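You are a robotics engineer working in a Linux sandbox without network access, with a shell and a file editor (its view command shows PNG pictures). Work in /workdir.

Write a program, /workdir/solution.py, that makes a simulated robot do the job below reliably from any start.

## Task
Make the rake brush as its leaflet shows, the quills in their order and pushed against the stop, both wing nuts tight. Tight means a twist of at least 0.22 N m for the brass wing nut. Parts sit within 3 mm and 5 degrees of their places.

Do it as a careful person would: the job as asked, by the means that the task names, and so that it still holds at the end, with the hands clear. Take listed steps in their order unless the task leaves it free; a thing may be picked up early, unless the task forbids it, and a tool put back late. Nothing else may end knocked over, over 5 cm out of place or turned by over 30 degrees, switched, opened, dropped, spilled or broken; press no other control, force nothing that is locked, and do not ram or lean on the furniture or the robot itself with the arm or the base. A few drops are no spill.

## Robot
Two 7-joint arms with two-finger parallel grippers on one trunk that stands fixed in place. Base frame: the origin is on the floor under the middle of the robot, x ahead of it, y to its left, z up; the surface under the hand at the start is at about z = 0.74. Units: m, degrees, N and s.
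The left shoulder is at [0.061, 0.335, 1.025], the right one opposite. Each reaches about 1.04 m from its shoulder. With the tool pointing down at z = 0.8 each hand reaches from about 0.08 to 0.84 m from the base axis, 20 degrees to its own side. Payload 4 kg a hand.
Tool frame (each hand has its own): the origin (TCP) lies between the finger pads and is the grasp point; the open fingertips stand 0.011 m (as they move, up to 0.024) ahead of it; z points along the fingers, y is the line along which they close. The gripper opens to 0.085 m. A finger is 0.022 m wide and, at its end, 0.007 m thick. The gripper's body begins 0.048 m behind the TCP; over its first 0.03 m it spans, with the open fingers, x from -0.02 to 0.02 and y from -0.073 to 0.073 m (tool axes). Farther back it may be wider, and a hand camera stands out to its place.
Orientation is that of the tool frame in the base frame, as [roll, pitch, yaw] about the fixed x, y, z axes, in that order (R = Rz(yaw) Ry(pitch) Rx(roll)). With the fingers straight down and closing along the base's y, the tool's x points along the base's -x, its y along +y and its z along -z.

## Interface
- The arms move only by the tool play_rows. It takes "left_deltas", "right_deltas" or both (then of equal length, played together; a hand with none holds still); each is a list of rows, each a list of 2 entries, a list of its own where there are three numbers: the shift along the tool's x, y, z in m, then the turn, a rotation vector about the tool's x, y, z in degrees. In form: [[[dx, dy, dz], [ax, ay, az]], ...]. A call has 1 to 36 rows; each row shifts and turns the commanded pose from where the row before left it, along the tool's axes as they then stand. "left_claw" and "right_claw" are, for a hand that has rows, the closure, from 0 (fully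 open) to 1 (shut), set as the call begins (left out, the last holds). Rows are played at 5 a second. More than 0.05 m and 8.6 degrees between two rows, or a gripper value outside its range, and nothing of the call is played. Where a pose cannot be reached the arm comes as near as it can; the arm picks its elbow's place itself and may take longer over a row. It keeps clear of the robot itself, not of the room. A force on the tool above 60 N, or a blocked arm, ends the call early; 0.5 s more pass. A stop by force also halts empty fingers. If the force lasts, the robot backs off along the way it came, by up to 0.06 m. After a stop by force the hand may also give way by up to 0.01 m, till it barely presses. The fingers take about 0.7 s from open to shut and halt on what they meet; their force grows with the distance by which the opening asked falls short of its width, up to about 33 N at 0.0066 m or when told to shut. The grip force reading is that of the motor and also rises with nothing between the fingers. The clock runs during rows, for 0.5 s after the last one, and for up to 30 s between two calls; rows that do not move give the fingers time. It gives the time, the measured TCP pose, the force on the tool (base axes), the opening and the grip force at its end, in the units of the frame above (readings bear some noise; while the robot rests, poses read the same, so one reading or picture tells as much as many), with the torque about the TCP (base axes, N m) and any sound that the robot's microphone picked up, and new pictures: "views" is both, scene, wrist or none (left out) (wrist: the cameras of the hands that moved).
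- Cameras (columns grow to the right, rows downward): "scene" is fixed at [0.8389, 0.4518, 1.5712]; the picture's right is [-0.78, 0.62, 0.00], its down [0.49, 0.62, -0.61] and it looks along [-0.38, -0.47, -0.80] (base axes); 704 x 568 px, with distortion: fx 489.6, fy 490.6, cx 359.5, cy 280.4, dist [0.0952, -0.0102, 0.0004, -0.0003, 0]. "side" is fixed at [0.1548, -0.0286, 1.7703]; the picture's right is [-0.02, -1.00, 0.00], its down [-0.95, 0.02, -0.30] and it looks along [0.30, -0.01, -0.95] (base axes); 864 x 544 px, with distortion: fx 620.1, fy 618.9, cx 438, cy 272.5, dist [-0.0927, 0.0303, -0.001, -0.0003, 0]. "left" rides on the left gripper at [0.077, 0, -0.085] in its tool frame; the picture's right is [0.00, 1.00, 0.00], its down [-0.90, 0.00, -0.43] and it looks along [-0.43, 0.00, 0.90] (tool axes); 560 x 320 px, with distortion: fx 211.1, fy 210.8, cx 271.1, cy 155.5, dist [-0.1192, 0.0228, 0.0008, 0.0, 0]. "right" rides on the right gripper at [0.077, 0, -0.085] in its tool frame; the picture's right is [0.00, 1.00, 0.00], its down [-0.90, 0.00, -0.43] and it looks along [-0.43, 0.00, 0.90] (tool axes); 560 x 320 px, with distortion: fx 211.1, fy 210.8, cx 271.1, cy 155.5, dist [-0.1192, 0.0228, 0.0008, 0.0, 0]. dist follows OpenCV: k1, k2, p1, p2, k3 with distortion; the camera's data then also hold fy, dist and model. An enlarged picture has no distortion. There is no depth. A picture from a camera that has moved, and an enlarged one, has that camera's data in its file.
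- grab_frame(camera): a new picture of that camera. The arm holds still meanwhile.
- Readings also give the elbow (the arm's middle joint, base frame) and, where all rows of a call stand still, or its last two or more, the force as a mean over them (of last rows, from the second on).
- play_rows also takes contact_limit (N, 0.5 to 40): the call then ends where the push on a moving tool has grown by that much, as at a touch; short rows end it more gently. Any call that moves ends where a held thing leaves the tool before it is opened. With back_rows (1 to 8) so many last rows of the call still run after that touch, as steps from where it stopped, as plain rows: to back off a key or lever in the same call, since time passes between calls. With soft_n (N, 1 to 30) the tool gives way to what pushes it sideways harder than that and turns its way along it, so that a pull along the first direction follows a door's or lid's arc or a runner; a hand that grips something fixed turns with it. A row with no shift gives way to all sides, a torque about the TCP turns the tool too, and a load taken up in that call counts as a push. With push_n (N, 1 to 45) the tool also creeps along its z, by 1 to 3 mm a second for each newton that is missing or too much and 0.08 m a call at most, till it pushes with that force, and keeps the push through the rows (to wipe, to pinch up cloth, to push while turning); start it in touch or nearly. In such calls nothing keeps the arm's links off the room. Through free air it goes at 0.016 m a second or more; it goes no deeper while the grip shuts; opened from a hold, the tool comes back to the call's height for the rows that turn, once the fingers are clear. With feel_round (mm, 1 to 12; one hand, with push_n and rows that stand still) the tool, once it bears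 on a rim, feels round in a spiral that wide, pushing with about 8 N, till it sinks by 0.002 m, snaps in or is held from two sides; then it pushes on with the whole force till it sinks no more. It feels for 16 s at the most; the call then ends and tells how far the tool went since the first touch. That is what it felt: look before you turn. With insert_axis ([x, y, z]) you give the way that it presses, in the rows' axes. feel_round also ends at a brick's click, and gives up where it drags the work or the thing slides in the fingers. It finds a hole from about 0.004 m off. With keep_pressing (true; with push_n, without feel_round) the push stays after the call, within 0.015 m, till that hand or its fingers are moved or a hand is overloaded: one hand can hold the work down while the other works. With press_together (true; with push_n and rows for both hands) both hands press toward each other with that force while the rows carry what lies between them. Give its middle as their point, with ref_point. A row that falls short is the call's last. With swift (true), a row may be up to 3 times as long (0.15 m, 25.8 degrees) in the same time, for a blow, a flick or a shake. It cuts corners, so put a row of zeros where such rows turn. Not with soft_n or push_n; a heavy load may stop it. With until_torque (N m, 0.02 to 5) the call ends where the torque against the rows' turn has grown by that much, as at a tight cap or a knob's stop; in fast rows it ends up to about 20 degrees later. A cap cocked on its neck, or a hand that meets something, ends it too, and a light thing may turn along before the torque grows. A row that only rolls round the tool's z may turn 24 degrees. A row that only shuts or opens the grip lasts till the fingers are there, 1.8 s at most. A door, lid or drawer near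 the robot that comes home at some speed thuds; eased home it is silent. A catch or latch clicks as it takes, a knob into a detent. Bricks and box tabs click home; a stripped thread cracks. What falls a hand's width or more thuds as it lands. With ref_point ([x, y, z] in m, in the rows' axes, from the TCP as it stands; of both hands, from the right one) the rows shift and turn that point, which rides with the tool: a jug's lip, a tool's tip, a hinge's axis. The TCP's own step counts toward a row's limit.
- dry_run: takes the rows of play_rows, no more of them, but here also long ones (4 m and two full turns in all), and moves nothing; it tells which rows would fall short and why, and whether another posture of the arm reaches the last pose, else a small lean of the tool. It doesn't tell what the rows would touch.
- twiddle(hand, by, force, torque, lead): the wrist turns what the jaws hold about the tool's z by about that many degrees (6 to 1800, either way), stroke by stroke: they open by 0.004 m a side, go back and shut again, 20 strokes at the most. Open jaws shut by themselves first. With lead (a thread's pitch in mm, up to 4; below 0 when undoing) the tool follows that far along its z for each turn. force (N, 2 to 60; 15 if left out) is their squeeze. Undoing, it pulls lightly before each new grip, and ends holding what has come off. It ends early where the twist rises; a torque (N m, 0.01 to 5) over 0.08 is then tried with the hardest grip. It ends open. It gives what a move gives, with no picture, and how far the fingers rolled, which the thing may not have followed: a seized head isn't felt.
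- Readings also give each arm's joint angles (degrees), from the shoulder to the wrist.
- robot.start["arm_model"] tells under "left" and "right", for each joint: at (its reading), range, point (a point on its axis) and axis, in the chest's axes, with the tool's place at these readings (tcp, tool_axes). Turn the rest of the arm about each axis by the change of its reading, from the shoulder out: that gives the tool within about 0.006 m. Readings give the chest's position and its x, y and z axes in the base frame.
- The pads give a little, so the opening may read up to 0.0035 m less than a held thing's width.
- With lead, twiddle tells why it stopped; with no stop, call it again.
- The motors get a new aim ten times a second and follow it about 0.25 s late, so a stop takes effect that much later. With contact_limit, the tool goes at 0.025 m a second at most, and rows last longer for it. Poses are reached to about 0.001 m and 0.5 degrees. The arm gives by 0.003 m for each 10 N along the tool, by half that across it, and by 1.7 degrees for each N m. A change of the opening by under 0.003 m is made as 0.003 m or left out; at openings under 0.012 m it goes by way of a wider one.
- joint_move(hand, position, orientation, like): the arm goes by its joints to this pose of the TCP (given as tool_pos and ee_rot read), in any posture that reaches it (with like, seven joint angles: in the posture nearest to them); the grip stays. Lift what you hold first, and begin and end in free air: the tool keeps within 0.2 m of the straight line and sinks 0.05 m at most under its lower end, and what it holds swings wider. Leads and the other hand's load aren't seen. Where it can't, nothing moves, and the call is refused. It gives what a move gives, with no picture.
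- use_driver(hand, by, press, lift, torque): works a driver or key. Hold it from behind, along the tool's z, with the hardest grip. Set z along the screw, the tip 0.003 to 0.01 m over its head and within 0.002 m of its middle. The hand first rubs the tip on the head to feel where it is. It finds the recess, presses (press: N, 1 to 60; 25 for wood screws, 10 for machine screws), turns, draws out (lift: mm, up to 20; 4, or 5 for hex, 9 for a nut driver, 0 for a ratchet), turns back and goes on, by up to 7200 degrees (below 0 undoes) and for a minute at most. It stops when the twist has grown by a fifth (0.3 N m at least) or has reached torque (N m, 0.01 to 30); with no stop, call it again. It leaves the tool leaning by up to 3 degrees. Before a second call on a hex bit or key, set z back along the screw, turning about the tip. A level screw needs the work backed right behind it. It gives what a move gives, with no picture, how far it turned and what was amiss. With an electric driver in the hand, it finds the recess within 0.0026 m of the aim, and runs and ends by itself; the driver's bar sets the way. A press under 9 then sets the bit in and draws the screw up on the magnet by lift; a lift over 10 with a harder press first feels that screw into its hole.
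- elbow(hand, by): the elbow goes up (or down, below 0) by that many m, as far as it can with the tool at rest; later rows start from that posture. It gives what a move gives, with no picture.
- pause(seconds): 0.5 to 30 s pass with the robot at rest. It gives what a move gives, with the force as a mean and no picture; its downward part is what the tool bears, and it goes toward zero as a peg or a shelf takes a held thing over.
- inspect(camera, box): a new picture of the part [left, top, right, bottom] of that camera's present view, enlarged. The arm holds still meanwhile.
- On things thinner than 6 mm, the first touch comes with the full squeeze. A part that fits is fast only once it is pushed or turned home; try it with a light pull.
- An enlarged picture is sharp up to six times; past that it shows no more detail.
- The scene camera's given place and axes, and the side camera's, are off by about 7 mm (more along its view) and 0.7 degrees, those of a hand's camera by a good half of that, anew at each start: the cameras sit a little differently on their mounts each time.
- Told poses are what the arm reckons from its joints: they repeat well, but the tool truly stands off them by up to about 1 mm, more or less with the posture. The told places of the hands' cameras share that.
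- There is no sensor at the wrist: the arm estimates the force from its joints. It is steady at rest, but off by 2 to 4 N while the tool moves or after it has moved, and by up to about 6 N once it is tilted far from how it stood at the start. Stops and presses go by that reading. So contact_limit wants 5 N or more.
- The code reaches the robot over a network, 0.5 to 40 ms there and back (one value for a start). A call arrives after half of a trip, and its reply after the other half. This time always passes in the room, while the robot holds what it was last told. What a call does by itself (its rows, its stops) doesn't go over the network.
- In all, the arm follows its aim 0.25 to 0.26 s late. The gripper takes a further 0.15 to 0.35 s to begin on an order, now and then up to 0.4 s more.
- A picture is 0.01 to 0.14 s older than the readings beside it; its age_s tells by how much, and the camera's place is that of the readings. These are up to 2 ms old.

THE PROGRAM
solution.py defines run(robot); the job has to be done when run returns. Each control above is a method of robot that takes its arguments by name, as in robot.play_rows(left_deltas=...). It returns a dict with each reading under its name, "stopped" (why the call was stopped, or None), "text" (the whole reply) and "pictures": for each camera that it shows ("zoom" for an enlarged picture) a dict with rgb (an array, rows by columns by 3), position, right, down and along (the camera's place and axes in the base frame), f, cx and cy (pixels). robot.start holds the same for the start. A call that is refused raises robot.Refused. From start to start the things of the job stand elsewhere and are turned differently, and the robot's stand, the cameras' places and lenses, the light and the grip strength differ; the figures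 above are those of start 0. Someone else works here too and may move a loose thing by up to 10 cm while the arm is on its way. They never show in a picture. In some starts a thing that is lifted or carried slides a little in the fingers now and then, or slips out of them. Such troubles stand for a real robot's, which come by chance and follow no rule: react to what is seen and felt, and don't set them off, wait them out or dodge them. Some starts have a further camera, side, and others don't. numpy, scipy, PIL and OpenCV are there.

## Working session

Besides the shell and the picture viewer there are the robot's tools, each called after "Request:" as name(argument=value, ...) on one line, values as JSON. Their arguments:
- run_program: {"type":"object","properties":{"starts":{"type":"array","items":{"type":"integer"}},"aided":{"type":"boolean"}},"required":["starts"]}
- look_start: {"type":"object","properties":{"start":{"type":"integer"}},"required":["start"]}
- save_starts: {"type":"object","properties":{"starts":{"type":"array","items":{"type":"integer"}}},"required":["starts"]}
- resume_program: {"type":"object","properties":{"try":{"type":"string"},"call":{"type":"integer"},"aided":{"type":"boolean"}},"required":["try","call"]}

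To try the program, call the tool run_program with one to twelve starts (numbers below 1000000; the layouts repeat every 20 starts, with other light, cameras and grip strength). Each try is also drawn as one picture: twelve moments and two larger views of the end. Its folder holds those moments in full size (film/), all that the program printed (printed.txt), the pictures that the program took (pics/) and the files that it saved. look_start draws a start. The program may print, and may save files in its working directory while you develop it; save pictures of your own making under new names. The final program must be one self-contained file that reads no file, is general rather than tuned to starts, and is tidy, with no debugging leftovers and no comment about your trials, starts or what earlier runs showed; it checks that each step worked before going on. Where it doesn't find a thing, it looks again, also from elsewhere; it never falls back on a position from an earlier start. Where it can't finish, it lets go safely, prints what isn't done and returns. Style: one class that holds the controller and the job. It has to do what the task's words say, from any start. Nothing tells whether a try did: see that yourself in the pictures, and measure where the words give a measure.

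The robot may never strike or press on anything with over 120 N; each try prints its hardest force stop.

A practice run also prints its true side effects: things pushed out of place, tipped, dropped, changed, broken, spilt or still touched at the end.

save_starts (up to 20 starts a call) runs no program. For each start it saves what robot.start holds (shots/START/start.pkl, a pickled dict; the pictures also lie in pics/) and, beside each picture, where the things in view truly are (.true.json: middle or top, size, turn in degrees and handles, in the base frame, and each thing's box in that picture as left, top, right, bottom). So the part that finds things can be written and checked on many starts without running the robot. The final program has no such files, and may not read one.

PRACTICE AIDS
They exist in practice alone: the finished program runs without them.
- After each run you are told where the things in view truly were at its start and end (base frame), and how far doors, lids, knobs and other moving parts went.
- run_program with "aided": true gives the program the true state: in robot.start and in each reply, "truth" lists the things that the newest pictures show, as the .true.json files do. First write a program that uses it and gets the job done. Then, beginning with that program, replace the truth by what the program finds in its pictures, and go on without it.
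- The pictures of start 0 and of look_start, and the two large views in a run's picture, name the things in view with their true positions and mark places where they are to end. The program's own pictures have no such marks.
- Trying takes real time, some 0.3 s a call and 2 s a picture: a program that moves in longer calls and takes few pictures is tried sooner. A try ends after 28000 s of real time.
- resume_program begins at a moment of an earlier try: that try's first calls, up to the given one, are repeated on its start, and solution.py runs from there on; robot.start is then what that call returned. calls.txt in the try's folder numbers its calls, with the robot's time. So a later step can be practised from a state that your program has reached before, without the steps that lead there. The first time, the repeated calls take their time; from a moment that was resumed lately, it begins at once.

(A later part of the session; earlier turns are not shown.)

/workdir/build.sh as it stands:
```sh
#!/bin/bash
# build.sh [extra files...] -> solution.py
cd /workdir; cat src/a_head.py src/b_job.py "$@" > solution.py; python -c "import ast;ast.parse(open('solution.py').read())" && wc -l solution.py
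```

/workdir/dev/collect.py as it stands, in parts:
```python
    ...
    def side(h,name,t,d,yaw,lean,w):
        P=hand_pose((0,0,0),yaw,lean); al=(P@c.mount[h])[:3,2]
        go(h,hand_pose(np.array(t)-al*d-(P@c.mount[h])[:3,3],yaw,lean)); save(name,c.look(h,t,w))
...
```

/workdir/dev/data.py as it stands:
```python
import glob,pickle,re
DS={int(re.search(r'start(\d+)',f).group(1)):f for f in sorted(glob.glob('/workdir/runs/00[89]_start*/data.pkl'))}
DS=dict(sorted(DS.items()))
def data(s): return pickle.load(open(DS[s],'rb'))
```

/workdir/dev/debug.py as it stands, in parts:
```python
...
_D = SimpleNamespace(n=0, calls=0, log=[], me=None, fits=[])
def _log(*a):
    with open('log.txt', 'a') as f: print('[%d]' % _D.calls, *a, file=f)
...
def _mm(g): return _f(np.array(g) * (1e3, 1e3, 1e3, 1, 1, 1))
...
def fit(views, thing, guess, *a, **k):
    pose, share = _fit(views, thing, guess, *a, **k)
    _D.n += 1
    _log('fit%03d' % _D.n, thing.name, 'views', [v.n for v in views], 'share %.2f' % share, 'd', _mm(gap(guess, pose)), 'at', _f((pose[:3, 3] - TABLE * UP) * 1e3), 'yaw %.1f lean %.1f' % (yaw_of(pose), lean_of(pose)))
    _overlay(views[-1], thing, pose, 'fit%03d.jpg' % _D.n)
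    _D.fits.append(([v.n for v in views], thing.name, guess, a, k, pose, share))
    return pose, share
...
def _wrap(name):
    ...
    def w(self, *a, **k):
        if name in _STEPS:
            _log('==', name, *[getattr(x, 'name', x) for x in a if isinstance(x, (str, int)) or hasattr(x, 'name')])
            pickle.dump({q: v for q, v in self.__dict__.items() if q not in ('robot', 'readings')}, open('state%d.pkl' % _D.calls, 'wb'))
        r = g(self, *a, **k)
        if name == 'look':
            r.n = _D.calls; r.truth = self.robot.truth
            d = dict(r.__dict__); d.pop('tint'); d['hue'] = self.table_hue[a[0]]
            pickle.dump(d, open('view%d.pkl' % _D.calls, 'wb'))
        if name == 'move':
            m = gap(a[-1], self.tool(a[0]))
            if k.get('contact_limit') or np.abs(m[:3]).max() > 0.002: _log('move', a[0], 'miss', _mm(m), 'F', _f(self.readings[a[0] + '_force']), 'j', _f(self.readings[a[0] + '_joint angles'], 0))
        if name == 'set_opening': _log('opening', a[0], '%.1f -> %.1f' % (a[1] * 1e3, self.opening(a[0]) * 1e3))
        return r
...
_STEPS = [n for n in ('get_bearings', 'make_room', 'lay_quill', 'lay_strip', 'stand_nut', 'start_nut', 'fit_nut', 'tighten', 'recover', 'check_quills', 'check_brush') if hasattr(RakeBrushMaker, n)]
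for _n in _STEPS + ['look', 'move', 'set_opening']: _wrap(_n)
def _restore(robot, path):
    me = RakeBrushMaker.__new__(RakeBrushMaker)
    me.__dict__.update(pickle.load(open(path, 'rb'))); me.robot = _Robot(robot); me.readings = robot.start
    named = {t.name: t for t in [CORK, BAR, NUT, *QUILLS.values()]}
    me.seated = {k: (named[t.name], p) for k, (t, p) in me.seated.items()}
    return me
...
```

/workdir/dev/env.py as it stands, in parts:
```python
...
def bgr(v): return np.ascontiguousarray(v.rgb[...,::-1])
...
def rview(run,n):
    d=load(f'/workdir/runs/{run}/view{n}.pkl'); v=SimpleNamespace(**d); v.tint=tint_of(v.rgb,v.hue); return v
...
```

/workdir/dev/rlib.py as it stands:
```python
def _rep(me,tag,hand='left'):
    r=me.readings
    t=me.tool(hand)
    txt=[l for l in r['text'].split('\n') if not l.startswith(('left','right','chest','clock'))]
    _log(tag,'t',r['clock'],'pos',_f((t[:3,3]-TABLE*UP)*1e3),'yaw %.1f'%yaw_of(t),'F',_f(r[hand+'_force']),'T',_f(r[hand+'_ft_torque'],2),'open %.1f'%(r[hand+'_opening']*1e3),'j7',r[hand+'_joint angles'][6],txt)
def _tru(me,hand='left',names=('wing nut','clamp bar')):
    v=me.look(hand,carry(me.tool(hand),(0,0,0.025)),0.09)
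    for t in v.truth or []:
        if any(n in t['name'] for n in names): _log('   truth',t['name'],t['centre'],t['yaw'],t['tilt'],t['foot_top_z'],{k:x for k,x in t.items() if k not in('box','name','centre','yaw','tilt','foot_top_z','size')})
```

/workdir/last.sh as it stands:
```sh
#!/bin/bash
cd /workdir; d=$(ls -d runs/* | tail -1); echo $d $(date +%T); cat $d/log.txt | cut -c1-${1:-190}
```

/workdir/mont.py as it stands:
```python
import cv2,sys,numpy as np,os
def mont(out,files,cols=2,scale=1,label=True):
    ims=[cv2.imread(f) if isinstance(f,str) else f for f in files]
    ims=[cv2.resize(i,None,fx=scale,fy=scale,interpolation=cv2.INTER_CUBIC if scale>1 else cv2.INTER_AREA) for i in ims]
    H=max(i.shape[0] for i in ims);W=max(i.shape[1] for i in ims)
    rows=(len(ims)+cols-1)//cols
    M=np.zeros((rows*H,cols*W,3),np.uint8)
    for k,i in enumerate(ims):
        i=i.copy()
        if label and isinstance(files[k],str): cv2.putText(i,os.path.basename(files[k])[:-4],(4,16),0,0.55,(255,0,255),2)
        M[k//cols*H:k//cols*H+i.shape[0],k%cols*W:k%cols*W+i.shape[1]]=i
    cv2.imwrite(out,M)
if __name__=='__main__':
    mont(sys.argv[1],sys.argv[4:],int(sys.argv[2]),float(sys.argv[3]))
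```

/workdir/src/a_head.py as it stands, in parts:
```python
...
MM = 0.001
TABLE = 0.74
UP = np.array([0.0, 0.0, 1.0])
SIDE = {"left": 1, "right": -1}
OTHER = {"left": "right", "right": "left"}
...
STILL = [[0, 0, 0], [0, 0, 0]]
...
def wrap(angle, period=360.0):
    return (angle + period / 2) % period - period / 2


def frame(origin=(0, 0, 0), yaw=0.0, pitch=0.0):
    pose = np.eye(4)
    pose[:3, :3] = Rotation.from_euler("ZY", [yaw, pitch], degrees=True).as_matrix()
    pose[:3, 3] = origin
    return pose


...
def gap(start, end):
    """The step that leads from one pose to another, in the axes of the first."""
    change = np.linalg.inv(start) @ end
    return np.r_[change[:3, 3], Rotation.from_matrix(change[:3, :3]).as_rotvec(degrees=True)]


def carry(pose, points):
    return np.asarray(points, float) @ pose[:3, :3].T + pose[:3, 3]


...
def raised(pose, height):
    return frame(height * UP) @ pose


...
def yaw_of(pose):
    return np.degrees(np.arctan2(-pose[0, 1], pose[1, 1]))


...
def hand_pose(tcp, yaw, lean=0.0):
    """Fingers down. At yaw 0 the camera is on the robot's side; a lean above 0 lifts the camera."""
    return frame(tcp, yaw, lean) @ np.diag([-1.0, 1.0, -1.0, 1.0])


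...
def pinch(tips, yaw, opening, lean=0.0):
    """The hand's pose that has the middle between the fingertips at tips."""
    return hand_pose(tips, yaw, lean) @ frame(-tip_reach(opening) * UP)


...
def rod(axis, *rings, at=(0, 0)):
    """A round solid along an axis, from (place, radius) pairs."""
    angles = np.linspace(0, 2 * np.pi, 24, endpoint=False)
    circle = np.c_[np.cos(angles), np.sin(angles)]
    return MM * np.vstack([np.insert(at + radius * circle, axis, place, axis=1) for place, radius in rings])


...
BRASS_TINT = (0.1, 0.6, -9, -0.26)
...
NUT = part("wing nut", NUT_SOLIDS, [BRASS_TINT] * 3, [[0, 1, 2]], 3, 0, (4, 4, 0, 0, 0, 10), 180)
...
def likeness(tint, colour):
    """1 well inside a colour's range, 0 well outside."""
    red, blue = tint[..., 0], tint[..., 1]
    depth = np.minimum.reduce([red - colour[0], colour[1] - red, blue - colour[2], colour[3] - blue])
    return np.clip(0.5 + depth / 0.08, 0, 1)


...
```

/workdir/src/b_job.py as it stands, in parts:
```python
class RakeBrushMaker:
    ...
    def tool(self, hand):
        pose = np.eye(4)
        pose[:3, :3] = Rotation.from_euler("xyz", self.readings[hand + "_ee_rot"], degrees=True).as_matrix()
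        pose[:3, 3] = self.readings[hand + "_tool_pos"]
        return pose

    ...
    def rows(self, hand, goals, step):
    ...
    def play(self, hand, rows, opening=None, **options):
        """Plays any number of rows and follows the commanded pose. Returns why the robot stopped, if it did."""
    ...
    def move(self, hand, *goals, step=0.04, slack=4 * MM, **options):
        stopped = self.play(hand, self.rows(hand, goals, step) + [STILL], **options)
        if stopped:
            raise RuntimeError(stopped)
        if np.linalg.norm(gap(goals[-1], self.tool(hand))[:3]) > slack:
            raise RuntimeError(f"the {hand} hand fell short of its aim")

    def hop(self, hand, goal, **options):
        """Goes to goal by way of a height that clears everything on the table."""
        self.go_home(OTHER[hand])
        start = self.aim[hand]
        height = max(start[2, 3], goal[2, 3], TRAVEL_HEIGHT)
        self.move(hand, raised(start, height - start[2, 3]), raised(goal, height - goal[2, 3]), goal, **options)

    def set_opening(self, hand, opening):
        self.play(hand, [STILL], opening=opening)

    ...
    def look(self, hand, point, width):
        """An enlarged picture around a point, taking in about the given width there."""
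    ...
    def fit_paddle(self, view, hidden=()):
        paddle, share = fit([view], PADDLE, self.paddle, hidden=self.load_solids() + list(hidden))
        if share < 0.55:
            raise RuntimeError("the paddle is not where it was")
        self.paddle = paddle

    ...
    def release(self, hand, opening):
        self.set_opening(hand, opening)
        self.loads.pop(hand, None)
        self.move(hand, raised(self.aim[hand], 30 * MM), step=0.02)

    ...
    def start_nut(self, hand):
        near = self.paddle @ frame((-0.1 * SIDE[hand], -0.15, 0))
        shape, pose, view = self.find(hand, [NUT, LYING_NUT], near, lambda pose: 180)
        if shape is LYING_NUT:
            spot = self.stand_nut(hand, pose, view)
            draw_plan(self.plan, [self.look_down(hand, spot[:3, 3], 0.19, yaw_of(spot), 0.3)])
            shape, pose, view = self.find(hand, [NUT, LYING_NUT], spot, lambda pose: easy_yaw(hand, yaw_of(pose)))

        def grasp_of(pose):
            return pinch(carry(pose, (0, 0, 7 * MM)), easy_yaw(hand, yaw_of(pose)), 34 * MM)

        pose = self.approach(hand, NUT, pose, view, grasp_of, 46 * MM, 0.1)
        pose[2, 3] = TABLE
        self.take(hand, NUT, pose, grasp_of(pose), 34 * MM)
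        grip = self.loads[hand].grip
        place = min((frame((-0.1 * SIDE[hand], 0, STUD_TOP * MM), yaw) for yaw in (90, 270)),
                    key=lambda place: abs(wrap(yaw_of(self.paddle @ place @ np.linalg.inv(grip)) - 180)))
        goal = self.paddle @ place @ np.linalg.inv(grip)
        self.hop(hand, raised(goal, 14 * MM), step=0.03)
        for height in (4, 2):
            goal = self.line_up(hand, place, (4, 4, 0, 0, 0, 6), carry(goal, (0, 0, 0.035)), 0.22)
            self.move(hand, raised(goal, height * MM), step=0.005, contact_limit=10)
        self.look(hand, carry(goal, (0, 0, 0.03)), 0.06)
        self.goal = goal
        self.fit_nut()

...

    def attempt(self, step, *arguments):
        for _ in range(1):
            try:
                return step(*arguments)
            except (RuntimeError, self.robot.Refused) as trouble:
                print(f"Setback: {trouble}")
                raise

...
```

```bash
cd /workdir && python - <<'E'
s=open('src/b_job.py').read()
a=s.index("        self.look(hand, carry(goal, (0, 0, 0.03)), 0.06)\n")
b=s.index("    def attempt(")
s=s[:a]+'''        self.fit_nut(hand, goal)

    def fit_nut(self, hand, goal):
        self.play(hand, self.rows(hand, [raised(goal, -6 * MM)], 0.001), contact_limit=6)
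        print("depth", (goal[2, 3] - self.tool(hand)[2, 3]) / MM)
        self.roll(hand, wrap(yaw_of(self.aim[hand]) - self.stroke_end(hand) - 180) )
        self.roll(hand, 180, push_n=6)
        self.loads.pop(hand)
        for _ in range(8):
            self.stroke(hand)
        self.release(hand, 46 * MM)

    def stroke_end(self, hand):
        return 180 - 15 * SIDE[hand] - 90

    def roll(self, hand, angle, pace=23, **options):
        """Turns the hand about its own axis: clockwise, seen from above, for an angle above 0."""
        count = max(1, int(np.ceil(abs(angle) / pace)))
        return self.play(hand, [[[0, 0, 0], [0, 0, angle / count]]] * count, **options)

    def stroke(self, hand):
        self.play(hand, [[[0, 0, 0.5 * MM], [0, 0, 0]]], opening=46 * MM)
        self.roll(hand, -180)
        self.set_opening(hand, 0)
        self.roll(hand, 180)

    def nut_on_stud(self, hand):
        """Looks at the stud on the hand's side from just above. Returns the nut's pose, or None if there is none."""
        stud = frame((-0.1 * SIDE[hand], 0, 43 * MM))
        view = self.look(hand, carry(self.paddle @ stud, (0, 0, 0)), 0.26)
        self.fit_paddle(view, [carry(self.paddle @ stud, rod(2, (0, 20), (22, 20)))])
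        fits = [fit([view], NUT, self.paddle @ stud @ frame(yaw=yaw), (0.3, 0.3, 4, 0, 0, 15)) for yaw in range(0, 180, 30)]
        pose, share = max(fits, key=lambda item: item[1])
        return pose if share > 0.5 else None

    def hold_down(self, hand):
        """Presses on the bar with shut fingers, leaning away from the other hand."""
        edge = carry(self.paddle, (-55 * MM * SIDE[hand], 0, 40 * MM))
        press = pinch(edge, yaw_of(self.paddle) + 90 + 90 * SIDE[hand], 0, 35) @ frame((11 * MM, 0, 0))
        self.hop(hand, press @ frame(-40 * MM * UP), opening=0)
        self.move(hand, press @ frame(-3 * MM * UP), step=0.01, contact_limit=10)
        self.play(hand, [STILL] * 5, push_n=14, keep_pressing=True)
        self.loads[hand] = None

'''+s[b:]
open('src/b_job.py','w').write(s)
E
cat > dev/r1.py <<'E'
def _main(robot):
    me=_restore(robot,'/workdir/runs/014_start0/state185.pkl'); _D.calls=185
    me.fit_nut('left',me.goal); _rep(me,'done')
    p=me.nut_on_stud('left'); _log('nut',p is not None and _mm(gap(me.paddle,p))); _tru(me)
    me.start_nut('right'); _rep(me,'done','right')
    p=me.nut_on_stud('right'); _log('nut',p is not None and _mm(gap(me.paddle,p))); _tru(me,'right')
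    pickle.dump({q: v for q, v in me.__dict__.items() if q not in ('robot', 'readings')}, open('state%d.pkl' % _D.calls, 'wb'))
E
sed -i "s/        if name == 'set_opening'/        if name == 'roll': _rep(self, 'roll %.0f' % a[1], a[0])\n        if name == 'set_opening'/; s/\['look', 'move', 'set_opening'\]/['look', 'move', 'set_opening', 'roll']/" dev/debug.py
./build.sh dev/debug.py dev/rlib.py dev/r1.py
```

```text
968 solution.py
```

Request:
resume_program(try="014_start0", call=185, aided=true)

```text
start 0: the program ran to its end; ended at 406 s after 38 calls; force stops 0; side effects: none; picture: runs/018_start0/film.png
truly, at the start (base frame, m): rake brush paddle middle [0.496, -0.022, 0.764], turned -100.0 degrees; pine needle quill middle [0.471, -0.282, 0.752], turned -2.0 degrees; flax quill middle [0.622, -0.287, 0.752], turned -2.0 degrees; iris leaf quill middle [0.395, -0.28, 0.752], turned -2.0 degrees; coconut fibre quill middle [0.584, -0.286, 0.752], turned -2.0 degrees; iris leaf quill middle [0.508, -0.284, 0.752], turned -2.0 degrees; flax quill middle [0.434, -0.281, 0.752], turned 178.0 degrees; pine needle quill middle [0.548, -0.285, 0.752], turned 178.0 degrees; cork strip middle [0.481, 0.167, 0.755], turned 5.0 degrees; red clamp bar middle [0.612, 0.309, 0.746], turned -177.0 degrees; brass wing nut middle [0.345, 0.052, 0.747], turned 160.0 degrees; brass wing nut middle [0.34, -0.024, 0.747], turned 81.0 degrees; quill rest middle [0.51, -0.257, 0.745], turned -92.0 degrees; bar rest middle [0.479, 0.194, 0.746], turned -85.0 degrees; purple paint pan middle [0.557, -0.498, 0.748], turned -90.0 degrees; black paint pan middle [0.619, -0.498, 0.748], turned -90.0 degrees
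truly, at the end (base frame, m): rake brush paddle middle [0.556, -0.051, 0.764], turned -58.0 degrees; pine needle quill middle [0.67, -0.056, 0.769], turned 0.0 degrees; flax quill middle [0.66, -0.037, 0.765], turned -12.0 degrees; iris leaf quill middle [0.65, -0.019, 0.762], turned -37.0 degrees; coconut fibre quill middle [0.638, 0.0, 0.756], turned -57.0 degrees; iris leaf quill middle [0.625, 0.022, 0.756], turned -58.0 degrees; flax quill middle [0.612, 0.043, 0.756], turned -59.0 degrees; pine needle quill middle [0.598, 0.066, 0.756], turned -58.0 degrees; cork strip middle [0.611, -0.018, 0.77], turned -58.0 degrees; red clamp bar middle [0.611, -0.017, 0.779], turned 122.0 degrees; brass wing nut middle [0.559, 0.068, 0.79], turned -85.0 degrees; brass wing nut middle [0.34, -0.024, 0.747], turned 81.0 degrees; bar rest middle [0.479, 0.194, 0.746], turned -85.0 degrees; rake brush leaflet middle [0.799, -0.011, 0.873], turned -81.0 degrees; purple paint pan middle [0.557, -0.498, 0.748], turned -90.0 degrees; brown paint pan middle [0.557, -0.558, 0.748], turned -90.0 degrees
depth 2.1999999999998687
Traceback (most recent call last):
  File "solution.py", line 946, in run
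    _main(robot)
    ~~~~~^^^^^^^
  File "solution.py", line 965, in _main
    p=me.nut_on_stud('left'); _log('nut',p is not None and _mm(gap(me.paddle,p))); _tru(me)
  File "solution.py", line 842, in nut_on_stud
    self.fit_paddle(view, [carry(self.paddle @ stud, rod(2, (0, 20), (22, 20)))])
    ~~~~~~~~~~~~~~~^^^^^^^^^^^^^^^^^^^^^^^^^^^^^^^^^^^^^^^^^^^^^^^^^^^^^^^^^^^^^^
  File "solution.py", line 589, in fit_paddle
    raise RuntimeError("the paddle is not where it was")
RuntimeError: the paddle is not where it was
```

```bash
cd /workdir && ./last.sh 200; cat runs/018_start0/printed.txt
```

```text
runs/018_start0 06:37:10
[185] == fit_nut left
[187] roll -86 t 328.9 pos 558.6 67.9 74.2 yaw -104.7 F -1.5 2.0 4.0 T -0.26 0.18 0.01 open 14.1 j7 -68.3 []
[188] roll 180 t 334.1 pos 558.5 67.3 73.6 yaw 75.2 F -1.7 2.0 5.5 T 0.03 0.39 0.14 open 14.1 j7 83.5 []
[190] roll -180 t 339.1 pos 558.9 66.8 71.3 yaw -104.6 F -0.8 3.0 -0.1 T -0.64 -0.03 -0.07 open 45.6 j7 -65.9 []
[191] opening left 0.0 -> 14.1
[192] roll 180 t 343.2 pos 558.4 67.5 70.0 yaw 75.3 F 0.3 2.6 0.0 T -0.56 0.07 0.02 open 14.1 j7 38.4 []
[194] roll -180 t 347.1 pos 558.3 66.9 70.1 yaw -104.6 F -0.2 2.0 -0.4 T -0.33 0.05 0.10 open 45.6 j7 -65.9 []
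[195] opening left 0.0 -> 13.7
[196] roll 180 t 351.2 pos 558.8 67.8 69.6 yaw 75.4 F -1.0 0.9 0.9 T -0.10 0.20 0.15 open 13.7 j7 38.3 []
[198] roll -180 t 355.4 pos 558.6 66.7 69.3 yaw -104.7 F -1.4 -1.0 -0.5 T -0.02 -0.07 -0.24 open 45.6 j7 -65.9 []
[199] opening left 0.0 -> 13.7
[200] roll 180 t 359.4 pos 558.4 67.6 69.3 yaw 75.2 F -1.6 0.8 1.0 T -0.12 -0.01 0.04 open 13.7 j7 38.4 []
[202] roll -180 t 363.5 pos 558.1 67.2 68.9 yaw -104.6 F -2.2 2.1 0.3 T -0.27 -0.32 0.02 open 45.6 j7 -65.1 []
[203] opening left 0.0 -> 13.7
[204] roll 180 t 368.2 pos 558.7 67.1 69.4 yaw 75.0 F -1.2 1.7 0.6 T -0.24 0.01 0.15 open 13.7 j7 38.9 []
[206] roll -180 t 372.4 pos 558.8 66.6 68.4 yaw -104.6 F -0.5 1.1 -0.5 T -0.18 0.31 0.07 open 45.6 j7 -65.9 []
[207] opening left 0.0 -> 13.7
[208] roll 180 t 376.4 pos 559.0 68.1 68.2 yaw 75.5 F -0.2 2.0 0.2 T -0.13 0.03 -0.17 open 13.7 j7 38.3 []
[210] roll -180 t 380.4 pos 558.1 66.4 67.8 yaw -104.8 F 0.5 2.0 1.7 T -0.47 0.30 0.22 open 45.6 j7 -65.7 []
[211] opening left 0.0 -> 13.7
[212] roll 180 t 385.6 pos 558.3 67.2 67.7 yaw 75.3 F 0.5 1.2 0.3 T -0.15 0.10 -0.02 open 13.7 j7 38.3 []
[214] roll -180 t 390.6 pos 558.1 66.6 67.5 yaw -104.9 F -0.8 1.3 1.6 T -0.27 -0.10 0.03 open 45.6 j7 -65.3 []
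[215] opening left 0.0 -> 13.7
[216] roll 180 t 395.1 pos 558.8 67.8 67.4 yaw 75.4 F -0.5 0.6 0.3 T -0.22 -0.04 0.12 open 13.7 j7 38.2 []
[218] roll -180 t 399.2 pos 558.9 66.8 67.4 yaw -104.7 F 0.0 0.8 -1.0 T -0.16 0.05 -0.11 open 45.6 j7 -65.4 []
[219] opening left 0.0 -> 13.7
[220] roll 180 t 403.4 pos 558.8 67.5 66.7 yaw 75.3 F -1.3 1.2 -0.7 T -0.33 -0.05 0.04 open 13.7 j7 38.5 []
[221] opening left 46.0 -> 45.6
[222] done t 405.6 pos 559.1 67.2 96.8 yaw 75.3 F 0.8 2.1 -0.9 T -0.46 0.25 0.04 open 45.6 j7 40.1 []
[223] fit001 paddle views [223] share 0.10 d -4.6 -1.1 0.0 0.0 0.0 -1.0 at 538.9 -26.0 0.0 yaw -100.9 lean 0.0
depth 2.1999999999998687
Traceback (most recent call last):
  File "solution.py", line 946, in run
    _main(robot)
    ~~~~~^^^^^^^
  File "solution.py", line 965, in _main
    p=me.nut_on_stud('left'); _log('nut',p is not None and _mm(gap(me.paddle,p))); _tru(me)
  File "solution.py", line 842, in nut_on_stud
    self.fit_paddle(view, [carry(self.paddle @ stud, rod(2, (0, 20), (22, 20)))])
    ~~~~~~~~~~~~~~~^^^^^^^^^^^^^^^^^^^^^^^^^^^^^^^^^^^^^^^^^^^^^^^^^^^^^^^^^^^^^^
  File "solution.py", line 589, in fit_paddle
    raise RuntimeError("the paddle is not where it was")
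RuntimeError: the paddle is not where it was
```

View /workdir/runs/018_start0/film.png

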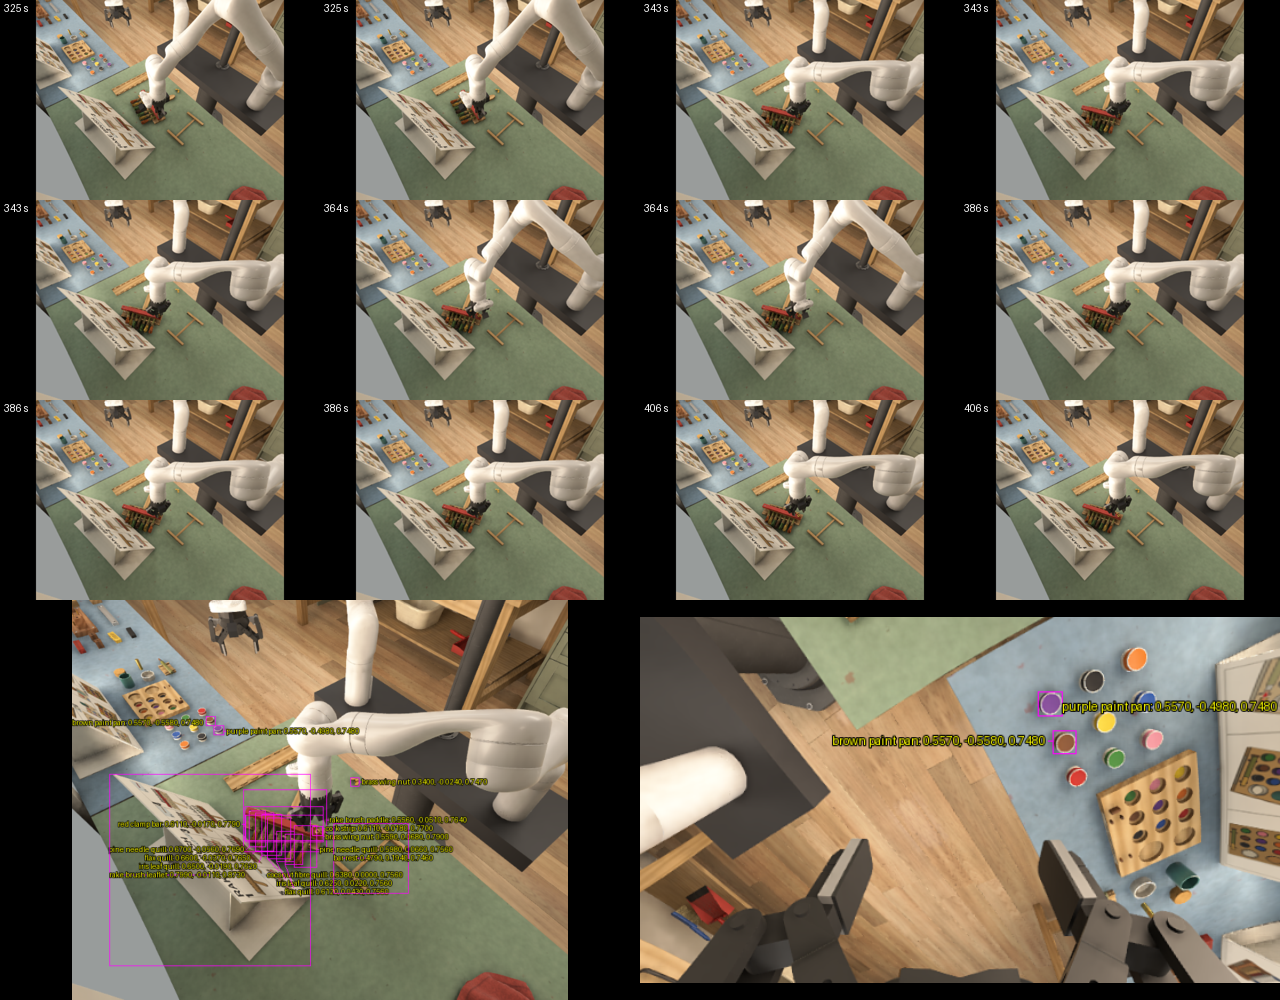

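```bash
cd /workdir
python - <<'E'
s=open('src/b_job.py').read()
a=s.index("        self.fit_nut(hand, goal)\n")
b=s.index("    def attempt(")
s=s[:a]+'''        self.fit_nut(hand, goal)

    def fit_nut(self, hand, goal):
        self.play(hand, self.rows(hand, [raised(goal, -6 * MM)], 0.001), contact_limit=6)
        print("depth", (goal[2, 3] - self.tool(hand)[2, 3]) / MM)
        self.roll(hand, 140, 12, push_n=6)
        self.release(hand, 46 * MM)

    def roll(self, hand, angle, pace=23, **options):
        """Turns the hand about its own axis: clockwise, seen from above, for an angle above 0."""
        count = max(1, int(np.ceil(abs(angle) / pace)))
        return self.play(hand, [[[0, 0, 0], [0, 0, angle / count]]] * count, **options)

    def nut_on_stud(self, hand):
        """Looks at the stud on the hand's side. Returns the pose of the nut on it, or None."""
        stud = frame((-0.1 * SIDE[hand], 0, 43 * MM))
        self.hop(hand, hand_pose(carry(self.paddle @ stud, (0, 0, 0.055)), yaw_of(self.paddle) - 90), opening=46 * MM)
        view = self.look(hand, carry(self.paddle @ stud, (0, 0, 0)), 0.26)
        self.fit_paddle(view, [carry(self.paddle @ stud, rod(2, (0, 20), (22, 20)))])
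        fits = [fit([view], NUT, self.paddle @ stud @ frame(yaw=yaw), (0.3, 0.3, 4, 0, 0, 15)) for yaw in range(0, 180, 30)]
        pose, share = max(fits, key=lambda item: item[1])
        return pose if share > 0.5 else None

    def hold_down(self, hand):
        """Presses on the bar with shut fingers, leaning away from the other hand."""
        edge = carry(self.paddle, (-55 * MM * SIDE[hand], 0, 40 * MM))
        press = pinch(edge, yaw_of(self.paddle) + 90 + 90 * SIDE[hand], 0, 35) @ frame((11 * MM, 0, 0))
        self.hop(hand, press @ frame(-40 * MM * UP), opening=0)
        self.move(hand, press @ frame(-3 * MM * UP), step=0.01, contact_limit=10)
        self.play(hand, [STILL] * 5, push_n=14, keep_pressing=True)
        self.loads[hand] = None

    def let_up(self, hand):
        self.loads.pop(hand)
        self.move(hand, self.tool(hand) @ frame(-40 * MM * UP), step=0.02)

    def grip_nut(self, hand):
        nut = self.nut_on_stud(hand)
        end = 90 - 15 * SIDE[hand]
        self.turn = (yaw_of(nut) + 90 - end) % 180
        grasp = pinch(carry(nut, (0, 0, 5 * MM)), end + self.turn, 14 * MM)
        self.move(hand, raised(grasp, 30 * MM))
        self.move(hand, grasp, step=0.01, contact_limit=10)
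        return nut

    def stroke(self, hand, **options):
        self.set_opening(hand, 0)
        stopped = self.roll(hand, self.turn, **options)
        self.play(hand, [[[0, 0, self.turn / 360 * MM], [0, 0, 0]]], opening=46 * MM)
        self.roll(hand, -180)
        self.turn = 180

    def run_down(self, hand):
        self.hold_down(OTHER[hand])
        nut = self.grip_nut(hand)
        left = ((nut[2, 3] - TABLE) / MM - 41) * 360
        while left > 90:
            left -= self.turn
            self.stroke(hand, until_torque=0.4)
        self.nut_on_stud(hand)
        self.let_up(OTHER[hand])

'''+s[b:]
open('src/b_job.py','w').write(s)
E
cat >> dev/rlib.py <<'E'
def _save(me):
    _log('saved'); pickle.dump({q: v for q, v in me.__dict__.items() if q not in ('robot', 'readings')}, open('state%d.pkl' % _D.calls, 'wb'))
E
cat > dev/r1.py <<'E'
def _main(robot):
    me=_restore(robot,'/workdir/runs/014_start0/state185.pkl'); _D.calls=185
    me.fit_nut('left',me.goal); _rep(me,'done')
    p=me.nut_on_stud('left'); _log('nut',p is not None and _mm(gap(me.paddle,p))); _tru(me)
    me.start_nut('right'); _rep(me,'done','right')
    p=me.nut_on_stud('right'); _log('nut',p is not None and _mm(gap(me.paddle,p))); _tru(me,'right')
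    _save(me)
    me.run_down('right'); _tru(me,'right'); _save(me)
    me.run_down('left'); _tru(me); _save(me)
E
sed -i "s/        if name == 'set_opening'/        if name == 'hold_down': _rep(self, 'hold', a[0])\n        if name == 'set_opening'/; s/'set_opening', 'roll'\]/'set_opening', 'roll', 'hold_down']/" dev/debug.py
./build.sh dev/debug.py dev/rlib.py dev/r1.py
```

```text
991 solution.py
```

Request:
resume_program(try="014_start0", call=185, aided=true)

```text
start 0: the program ran to its end; ended at 417 s after 47 calls; force stops 0; side effects: rake bar is still touched; picture: runs/019_start0/film.png
truly, at the start (base frame, m): rake brush paddle middle [0.496, -0.022, 0.764], turned -100.0 degrees; pine needle quill middle [0.471, -0.282, 0.752], turned -2.0 degrees; flax quill middle [0.622, -0.287, 0.752], turned -2.0 degrees; iris leaf quill middle [0.395, -0.28, 0.752], turned -2.0 degrees; coconut fibre quill middle [0.584, -0.286, 0.752], turned -2.0 degrees; iris leaf quill middle [0.508, -0.284, 0.752], turned -2.0 degrees; flax quill middle [0.434, -0.281, 0.752], turned 178.0 degrees; pine needle quill middle [0.548, -0.285, 0.752], turned 178.0 degrees; cork strip middle [0.481, 0.167, 0.755], turned 5.0 degrees; red clamp bar middle [0.612, 0.309, 0.746], turned -177.0 degrees; brass wing nut middle [0.345, 0.052, 0.747], turned 160.0 degrees; brass wing nut middle [0.34, -0.024, 0.747], turned 81.0 degrees; quill rest middle [0.51, -0.257, 0.745], turned -92.0 degrees; bar rest middle [0.479, 0.194, 0.746], turned -85.0 degrees; purple paint pan middle [0.557, -0.498, 0.748], turned -90.0 degrees; black paint pan middle [0.619, -0.498, 0.748], turned -90.0 degrees
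truly, at the end (base frame, m): rake brush paddle middle [0.479, -0.02, 0.764], turned -100.0 degrees; pine needle quill middle [0.56, -0.114, 0.756], turned -100.0 degrees; flax quill middle [0.565, -0.088, 0.756], turned -100.0 degrees; iris leaf quill middle [0.569, -0.063, 0.756], turned -99.0 degrees; coconut fibre quill middle [0.574, -0.037, 0.756], turned -100.0 degrees; iris leaf quill middle [0.578, -0.012, 0.756], turned -101.0 degrees; flax quill middle [0.583, 0.013, 0.756], turned -101.0 degrees; pine needle quill middle [0.588, 0.039, 0.756], turned -100.0 degrees; cork strip middle [0.542, -0.033, 0.765], turned -100.0 degrees; red clamp bar middle [0.542, -0.033, 0.774], turned 80.0 degrees; brass wing nut middle [0.56, 0.067, 0.794], turned -61.0 degrees; brass wing nut middle [0.525, -0.13, 0.794], turned -59.0 degrees; quill rest middle [0.519, -0.257, 0.745], turned -92.0 degrees; bar rest middle [0.479, 0.194, 0.746], turned -85.0 degrees; rake brush leaflet middle [0.795, -0.012, 0.873], turned -81.0 degrees; purple paint pan middle [0.557, -0.498, 0.748], turned -90.0 degrees
depth 2.1999999999998687
depth 2.400000000000291
Traceback (most recent call last):
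  File "solution.py", line 965, in run
    _main(robot)
    ~~~~~^^^^^^^
  File "solution.py", line 990, in _main
    me.run_down('right'); _tru(me,'right'); _save(me)
    ~~~~~~~~~~~^^^^^^^^^
  File "solution.py", line 866, in run_down
    nut = self.grip_nut(hand)
  File "solution.py", line 851, in grip_nut
    self.turn = (yaw_of(nut) + 90 - end) % 180
                 ~~~~~~^^^^^
  File "solution.py", line 73, in yaw_of
    return np.degrees(np.arctan2(-pose[0, 1], pose[1, 1]))
                                  ~~~~^^^^^^
TypeError: 'NoneType' object is not subscriptable
```

```bash
cd /workdir && ./last.sh 170
```

```text
runs/019_start0 06:42:47
[185] == fit_nut left
[187] roll 140 t 331.3 pos 559.3 67.2 75.2 yaw 29.3 F 0.7 3.2 5.1 T -0.38 -0.02 -0.08 open 34.0 j7 108.6 []
[188] opening left 46.0 -> 46.4
[189] done t 333.5 pos 558.7 66.8 103.0 yaw 29.3 F -1.4 1.7 -0.9 T -0.35 -0.24 -0.06 open 46.4 j7 109.5 []
[191] fit001 paddle views [191] share 0.93 d 0.5 0.4 0.0 0.0 0.0 -0.2 at 539.5 -31.3 0.0 yaw -100.0 lean 0.0
[191] fit002 wing nut views [191] share 0.57 d -0.0 -0.0 2.0 0.0 0.0 -49.6 at 556.9 67.2 45.0 yaw -149.7 lean 0.0
[191] fit003 wing nut views [191] share 0.16 d 0.1 -0.0 -2.6 0.0 0.0 27.6 at 556.9 67.1 40.4 yaw -42.4 lean 0.0
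[191] fit004 wing nut views [191] share 0.22 d -0.0 0.0 -2.7 0.0 0.0 8.0 at 556.9 67.2 40.3 yaw -32.0 lean 0.0
[191] fit005 wing nut views [191] share 0.22 d 0.0 0.1 -2.3 0.0 0.0 -18.6 at 556.9 67.2 40.7 yaw -28.7 lean 0.0
[191] fit006 wing nut views [191] share 0.59 d -0.1 -0.0 2.3 0.0 0.0 9.3 at 556.8 67.1 45.3 yaw 29.2 lean 0.0
[191] fit007 wing nut views [191] share 0.59 d -0.0 0.0 2.2 0.0 0.0 -20.4 at 556.8 67.1 45.2 yaw 29.6 lean 0.0
[191] nut -100.0 -0.0 45.3 0.0 0.0 129.3
[192]    truth red clamp bar [0.541, -0.032, 0.774] 80.0 0 [0.768, 0.78] {}
[192]    truth brass wing nut [0.559, 0.067, 0.794] -61.0 0 [0.785, 0.803] {}
[192]    truth brass wing nut [0.34, -0.024, 0.747] 81.0 90 [0.74, 0.754] {}
[192] == start_nut right
[196] fit008 wing nut views [196] share 0.20 d -2.0 1.7 0.0 0.0 0.0 22.7 at 335.8 -22.7 0.0 yaw 32.7 lean 0.0
[196] fit009 wing nut views [196] share 0.89 d -0.1 -1.9 0.0 2.1 -0.0 0.8 at 331.6 -21.9 7.0 yaw -9.2 lean 0.0
[196] == stand_nut right
[198] fit010 wing nut views [196, 198] share 0.66 d 0.0 0.9 1.0 -0.3 0.0 -0.9 at 331.8 -21.0 8.0 yaw -10.1 lean -0.0
[199] move right miss 0.3 -0.5 -0.2 -0.0 -0.1 -0.0 F -0.5 1.1 0.6 j 26 46 -19 101 3 44 -53
[200] opening right 0.0 -> 34.0
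[203] move right miss 0.0 -0.7 0.6 0.2 0.0 0.1 F -0.5 -0.4 2.7 j -36 72 -48 129 54 -12 42
[204] opening right 46.0 -> 46.4
[209] fit011 wing nut views [209] share 0.80 d 1.3 -1.4 0.0 0.0 0.0 1.3 at 419.6 -79.0 0.0 yaw 81.3 lean 0.0
[209] fit012 wing nut views [209] share 0.16 d -0.7 3.4 0.0 0.5 0.0 -2.9 at 419.4 -73.3 7.0 yaw -92.9 lean -0.0
[211] fit013 wing nut views [209, 211] share 0.81 d -0.1 0.1 1.0 0.0 0.0 -0.1 at 419.4 -79.0 1.0 yaw 81.2 lean 0.0
[212] move right miss 0.1 0.4 -0.2 0.1 -0.0 -0.3 F -1.2 0.1 -0.4 j 9 48 -40 107 45 42 7
[213] opening right 0.0 -> 34.0
[215] fit014 wing nut views [215] share 0.65 d -0.7 0.1 0.0 -0.0 -0.0 -1.2 at 521.5 -129.6 61.9 yaw -11.4 lean 0.1
[215] fit015 paddle views [215] share 0.99 d -0.8 2.8 0.0 0.0 0.0 -0.7 at 542.4 -31.0 0.0 yaw -100.7 lean 0.0
[216] move right miss -0.3 -0.0 0.2 -0.2 0.1 0.2 F -1.6 0.4 1.1 j 10 43 -22 91 19 50 -49
[217] fit016 wing nut views [217] share 0.70 d 0.1 0.5 -0.0 0.0 0.0 -0.2 at 523.6 -128.8 51.8 yaw -11.1 lean 0.1
[217] fit017 paddle views [217] share 0.93 d -0.8 -0.7 0.0 0.0 0.0 0.3 at 541.8 -30.1 0.0 yaw -100.4 lean 0.0
[218] move right miss -0.0 0.4 0.3 -0.2 0.0 0.2 F -1.5 0.3 0.0 j 10 43 -22 91 20 49 -48
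[218] == fit_nut right
[219] STOP play_rows stopped in row 8 (right hand): the force on the tool changed by as much as was asked; the commanded pose now lies on the row's line, as far along as 
[220] roll 140 t 389.4 pos 524.2 -129.7 75.6 yaw 31.2 F -2.5 -0.5 5.7 T 0.02 0.10 0.03 open 34.0 j7 -157.7 []
[221] opening right 46.0 -> 46.4
[222] move right miss 0.2 0.5 3.2 0.0 0.1 0.1 F 0.1 -0.3 -1.6 j 36 40 20 91 -16 52 -158
[222] done t 392.0 pos 524.0 -129.3 102.6 yaw 31.2 F 0.1 -0.3 -1.6 T -0.06 0.13 -0.26 open 46.4 j7 -158.4 []
[224] fit018 paddle views [224] share 0.94 d -0.3 0.5 0.0 0.0 0.0 0.3 at 542.4 -29.9 0.0 yaw -100.2 lean 0.0
[224] fit019 wing nut views [224] share 0.39 d 0.1 -0.0 3.0 0.0 0.0 -45.7 at 524.7 -128.4 46.0 yaw -145.8 lean 0.0
[224] fit020 wing nut views [224] share 0.20 d 0.0 -0.0 2.1 0.0 0.0 5.6 at 524.7 -128.3 45.1 yaw -64.5 lean 0.0
[224] fit021 wing nut views [224] share 0.17 d -0.0 0.0 2.9 0.0 0.0 27.3 at 524.8 -128.2 45.9 yaw -12.8 lean 0.0
[224] fit022 wing nut views [224] share 0.21 d -0.0 0.0 2.4 0.0 0.0 0.6 at 524.7 -128.3 45.4 yaw -9.6 lean 0.0
[224] fit023 wing nut views [224] share 0.43 d -0.0 0.0 2.4 0.0 0.0 11.4 at 524.7 -128.3 45.4 yaw 31.3 lean 0.0
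[224] fit024 wing nut views [224] share 0.43 d -0.0 0.0 2.4 0.0 0.0 -18.1 at 524.7 -128.3 45.4 yaw 31.7 lean 0.0
[224] nut False
[225]    truth red clamp bar [0.542, -0.031, 0.774] 80.0 0 [0.768, 0.78] {}
[225]    truth brass wing nut [0.559, 0.067, 0.794] -61.0 0 [0.785, 0.803] {}
[225]    truth brass wing nut [0.524, -0.129, 0.794] -59.0 0 [0.785, 0.803] {}
[225] saved
[229] move left miss 0.3 0.3 0.5 -0.1 -0.2 0.0 F 0.0 0.5 0.2 j -5 56 -34 85 -11 41 94
[230] hold t 412.8 pos 553.4 26.2 65.3 yaw 79.7 F -2.5 8.9 11.4 T -0.43 0.30 -0.08 open 0.0 j7 93.7 []
[231] move right miss -2.6 0.2 0.7 -0.2 -0.4 -0.4 F -1.4 -1.0 0.7 j 31 40 12 91 -10 51 -25
[232] fit025 paddle views [232] share 0.99 d 0.9 0.0 0.0 0.0 0.0 0.0 at 542.3 -30.7 0.0 yaw -100.2 lean 0.0
[232] fit026 wing nut views [232] share 0.35 d 0.1 -0.0 4.1 0.0 0.0 -36.0 at 524.6 -129.2 47.1 yaw -136.2 lean 0.0
[232] fit027 wing nut views [232] share 0.17 d 0.0 -0.0 3.7 0.0 0.0 2.8 at 524.6 -129.2 46.7 yaw -67.3 lean 0.0
[232] fit028 wing nut views [232] share 0.20 d -0.1 0.0 3.9 0.0 0.0 27.1 at 524.6 -129.1 46.9 yaw -13.1 lean 0.0
[232] fit029 wing nut views [232] share 0.13 d -0.0 0.0 3.0 0.0 0.0 1.0 at 524.6 -129.2 46.0 yaw -9.2 lean 0.0
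[232] fit030 wing nut views [232] share 0.46 d -0.0 0.0 2.6 0.0 0.0 11.3 at 524.6 -129.2 45.6 yaw 31.2 lean 0.0
[232] fit031 wing nut views [232] share 0.41 d -0.0 0.0 2.8 0.0 0.0 -17.7 at 524.6 -129.2 45.8 yaw 32.2 lean 0.0
```

```bash
cd /workdir && python - <<'E'
exec(open('/workdir/dev/env.py').read())
ims=[]
for n in (191,224,232):
    v=rview('019_start0',n)
    c=np.array([280,159]); x0,y0=c[0]-70,c[1]-50
    im=bgr(v); cv2.imwrite(f'v/f{n}.png',im)
    lk=likeness(v.tint,BRASS_TINT)
    def cr(a): return cv2.resize(a[y0:y0+90,x0:x0+140],None,fx=4,fy=4,interpolation=cv2.INTER_NEAREST)
    cv2.imwrite(f'v/c{n}.png',cr(im)); cv2.imwrite(f'v/l{n}.png',cr(cv2.cvtColor((lk*255).astype(np.uint8),cv2.COLOR_GRAY2BGR)))
    print(n,v.f)
os.system('python mont.py v/m.png 3 0.8 '+' '.join(f'v/{k}{n}.png' for k in 'fcl' for n in (191,224,232)))
E
```

```text
191 300.2
224 301.1
232 295.2
```

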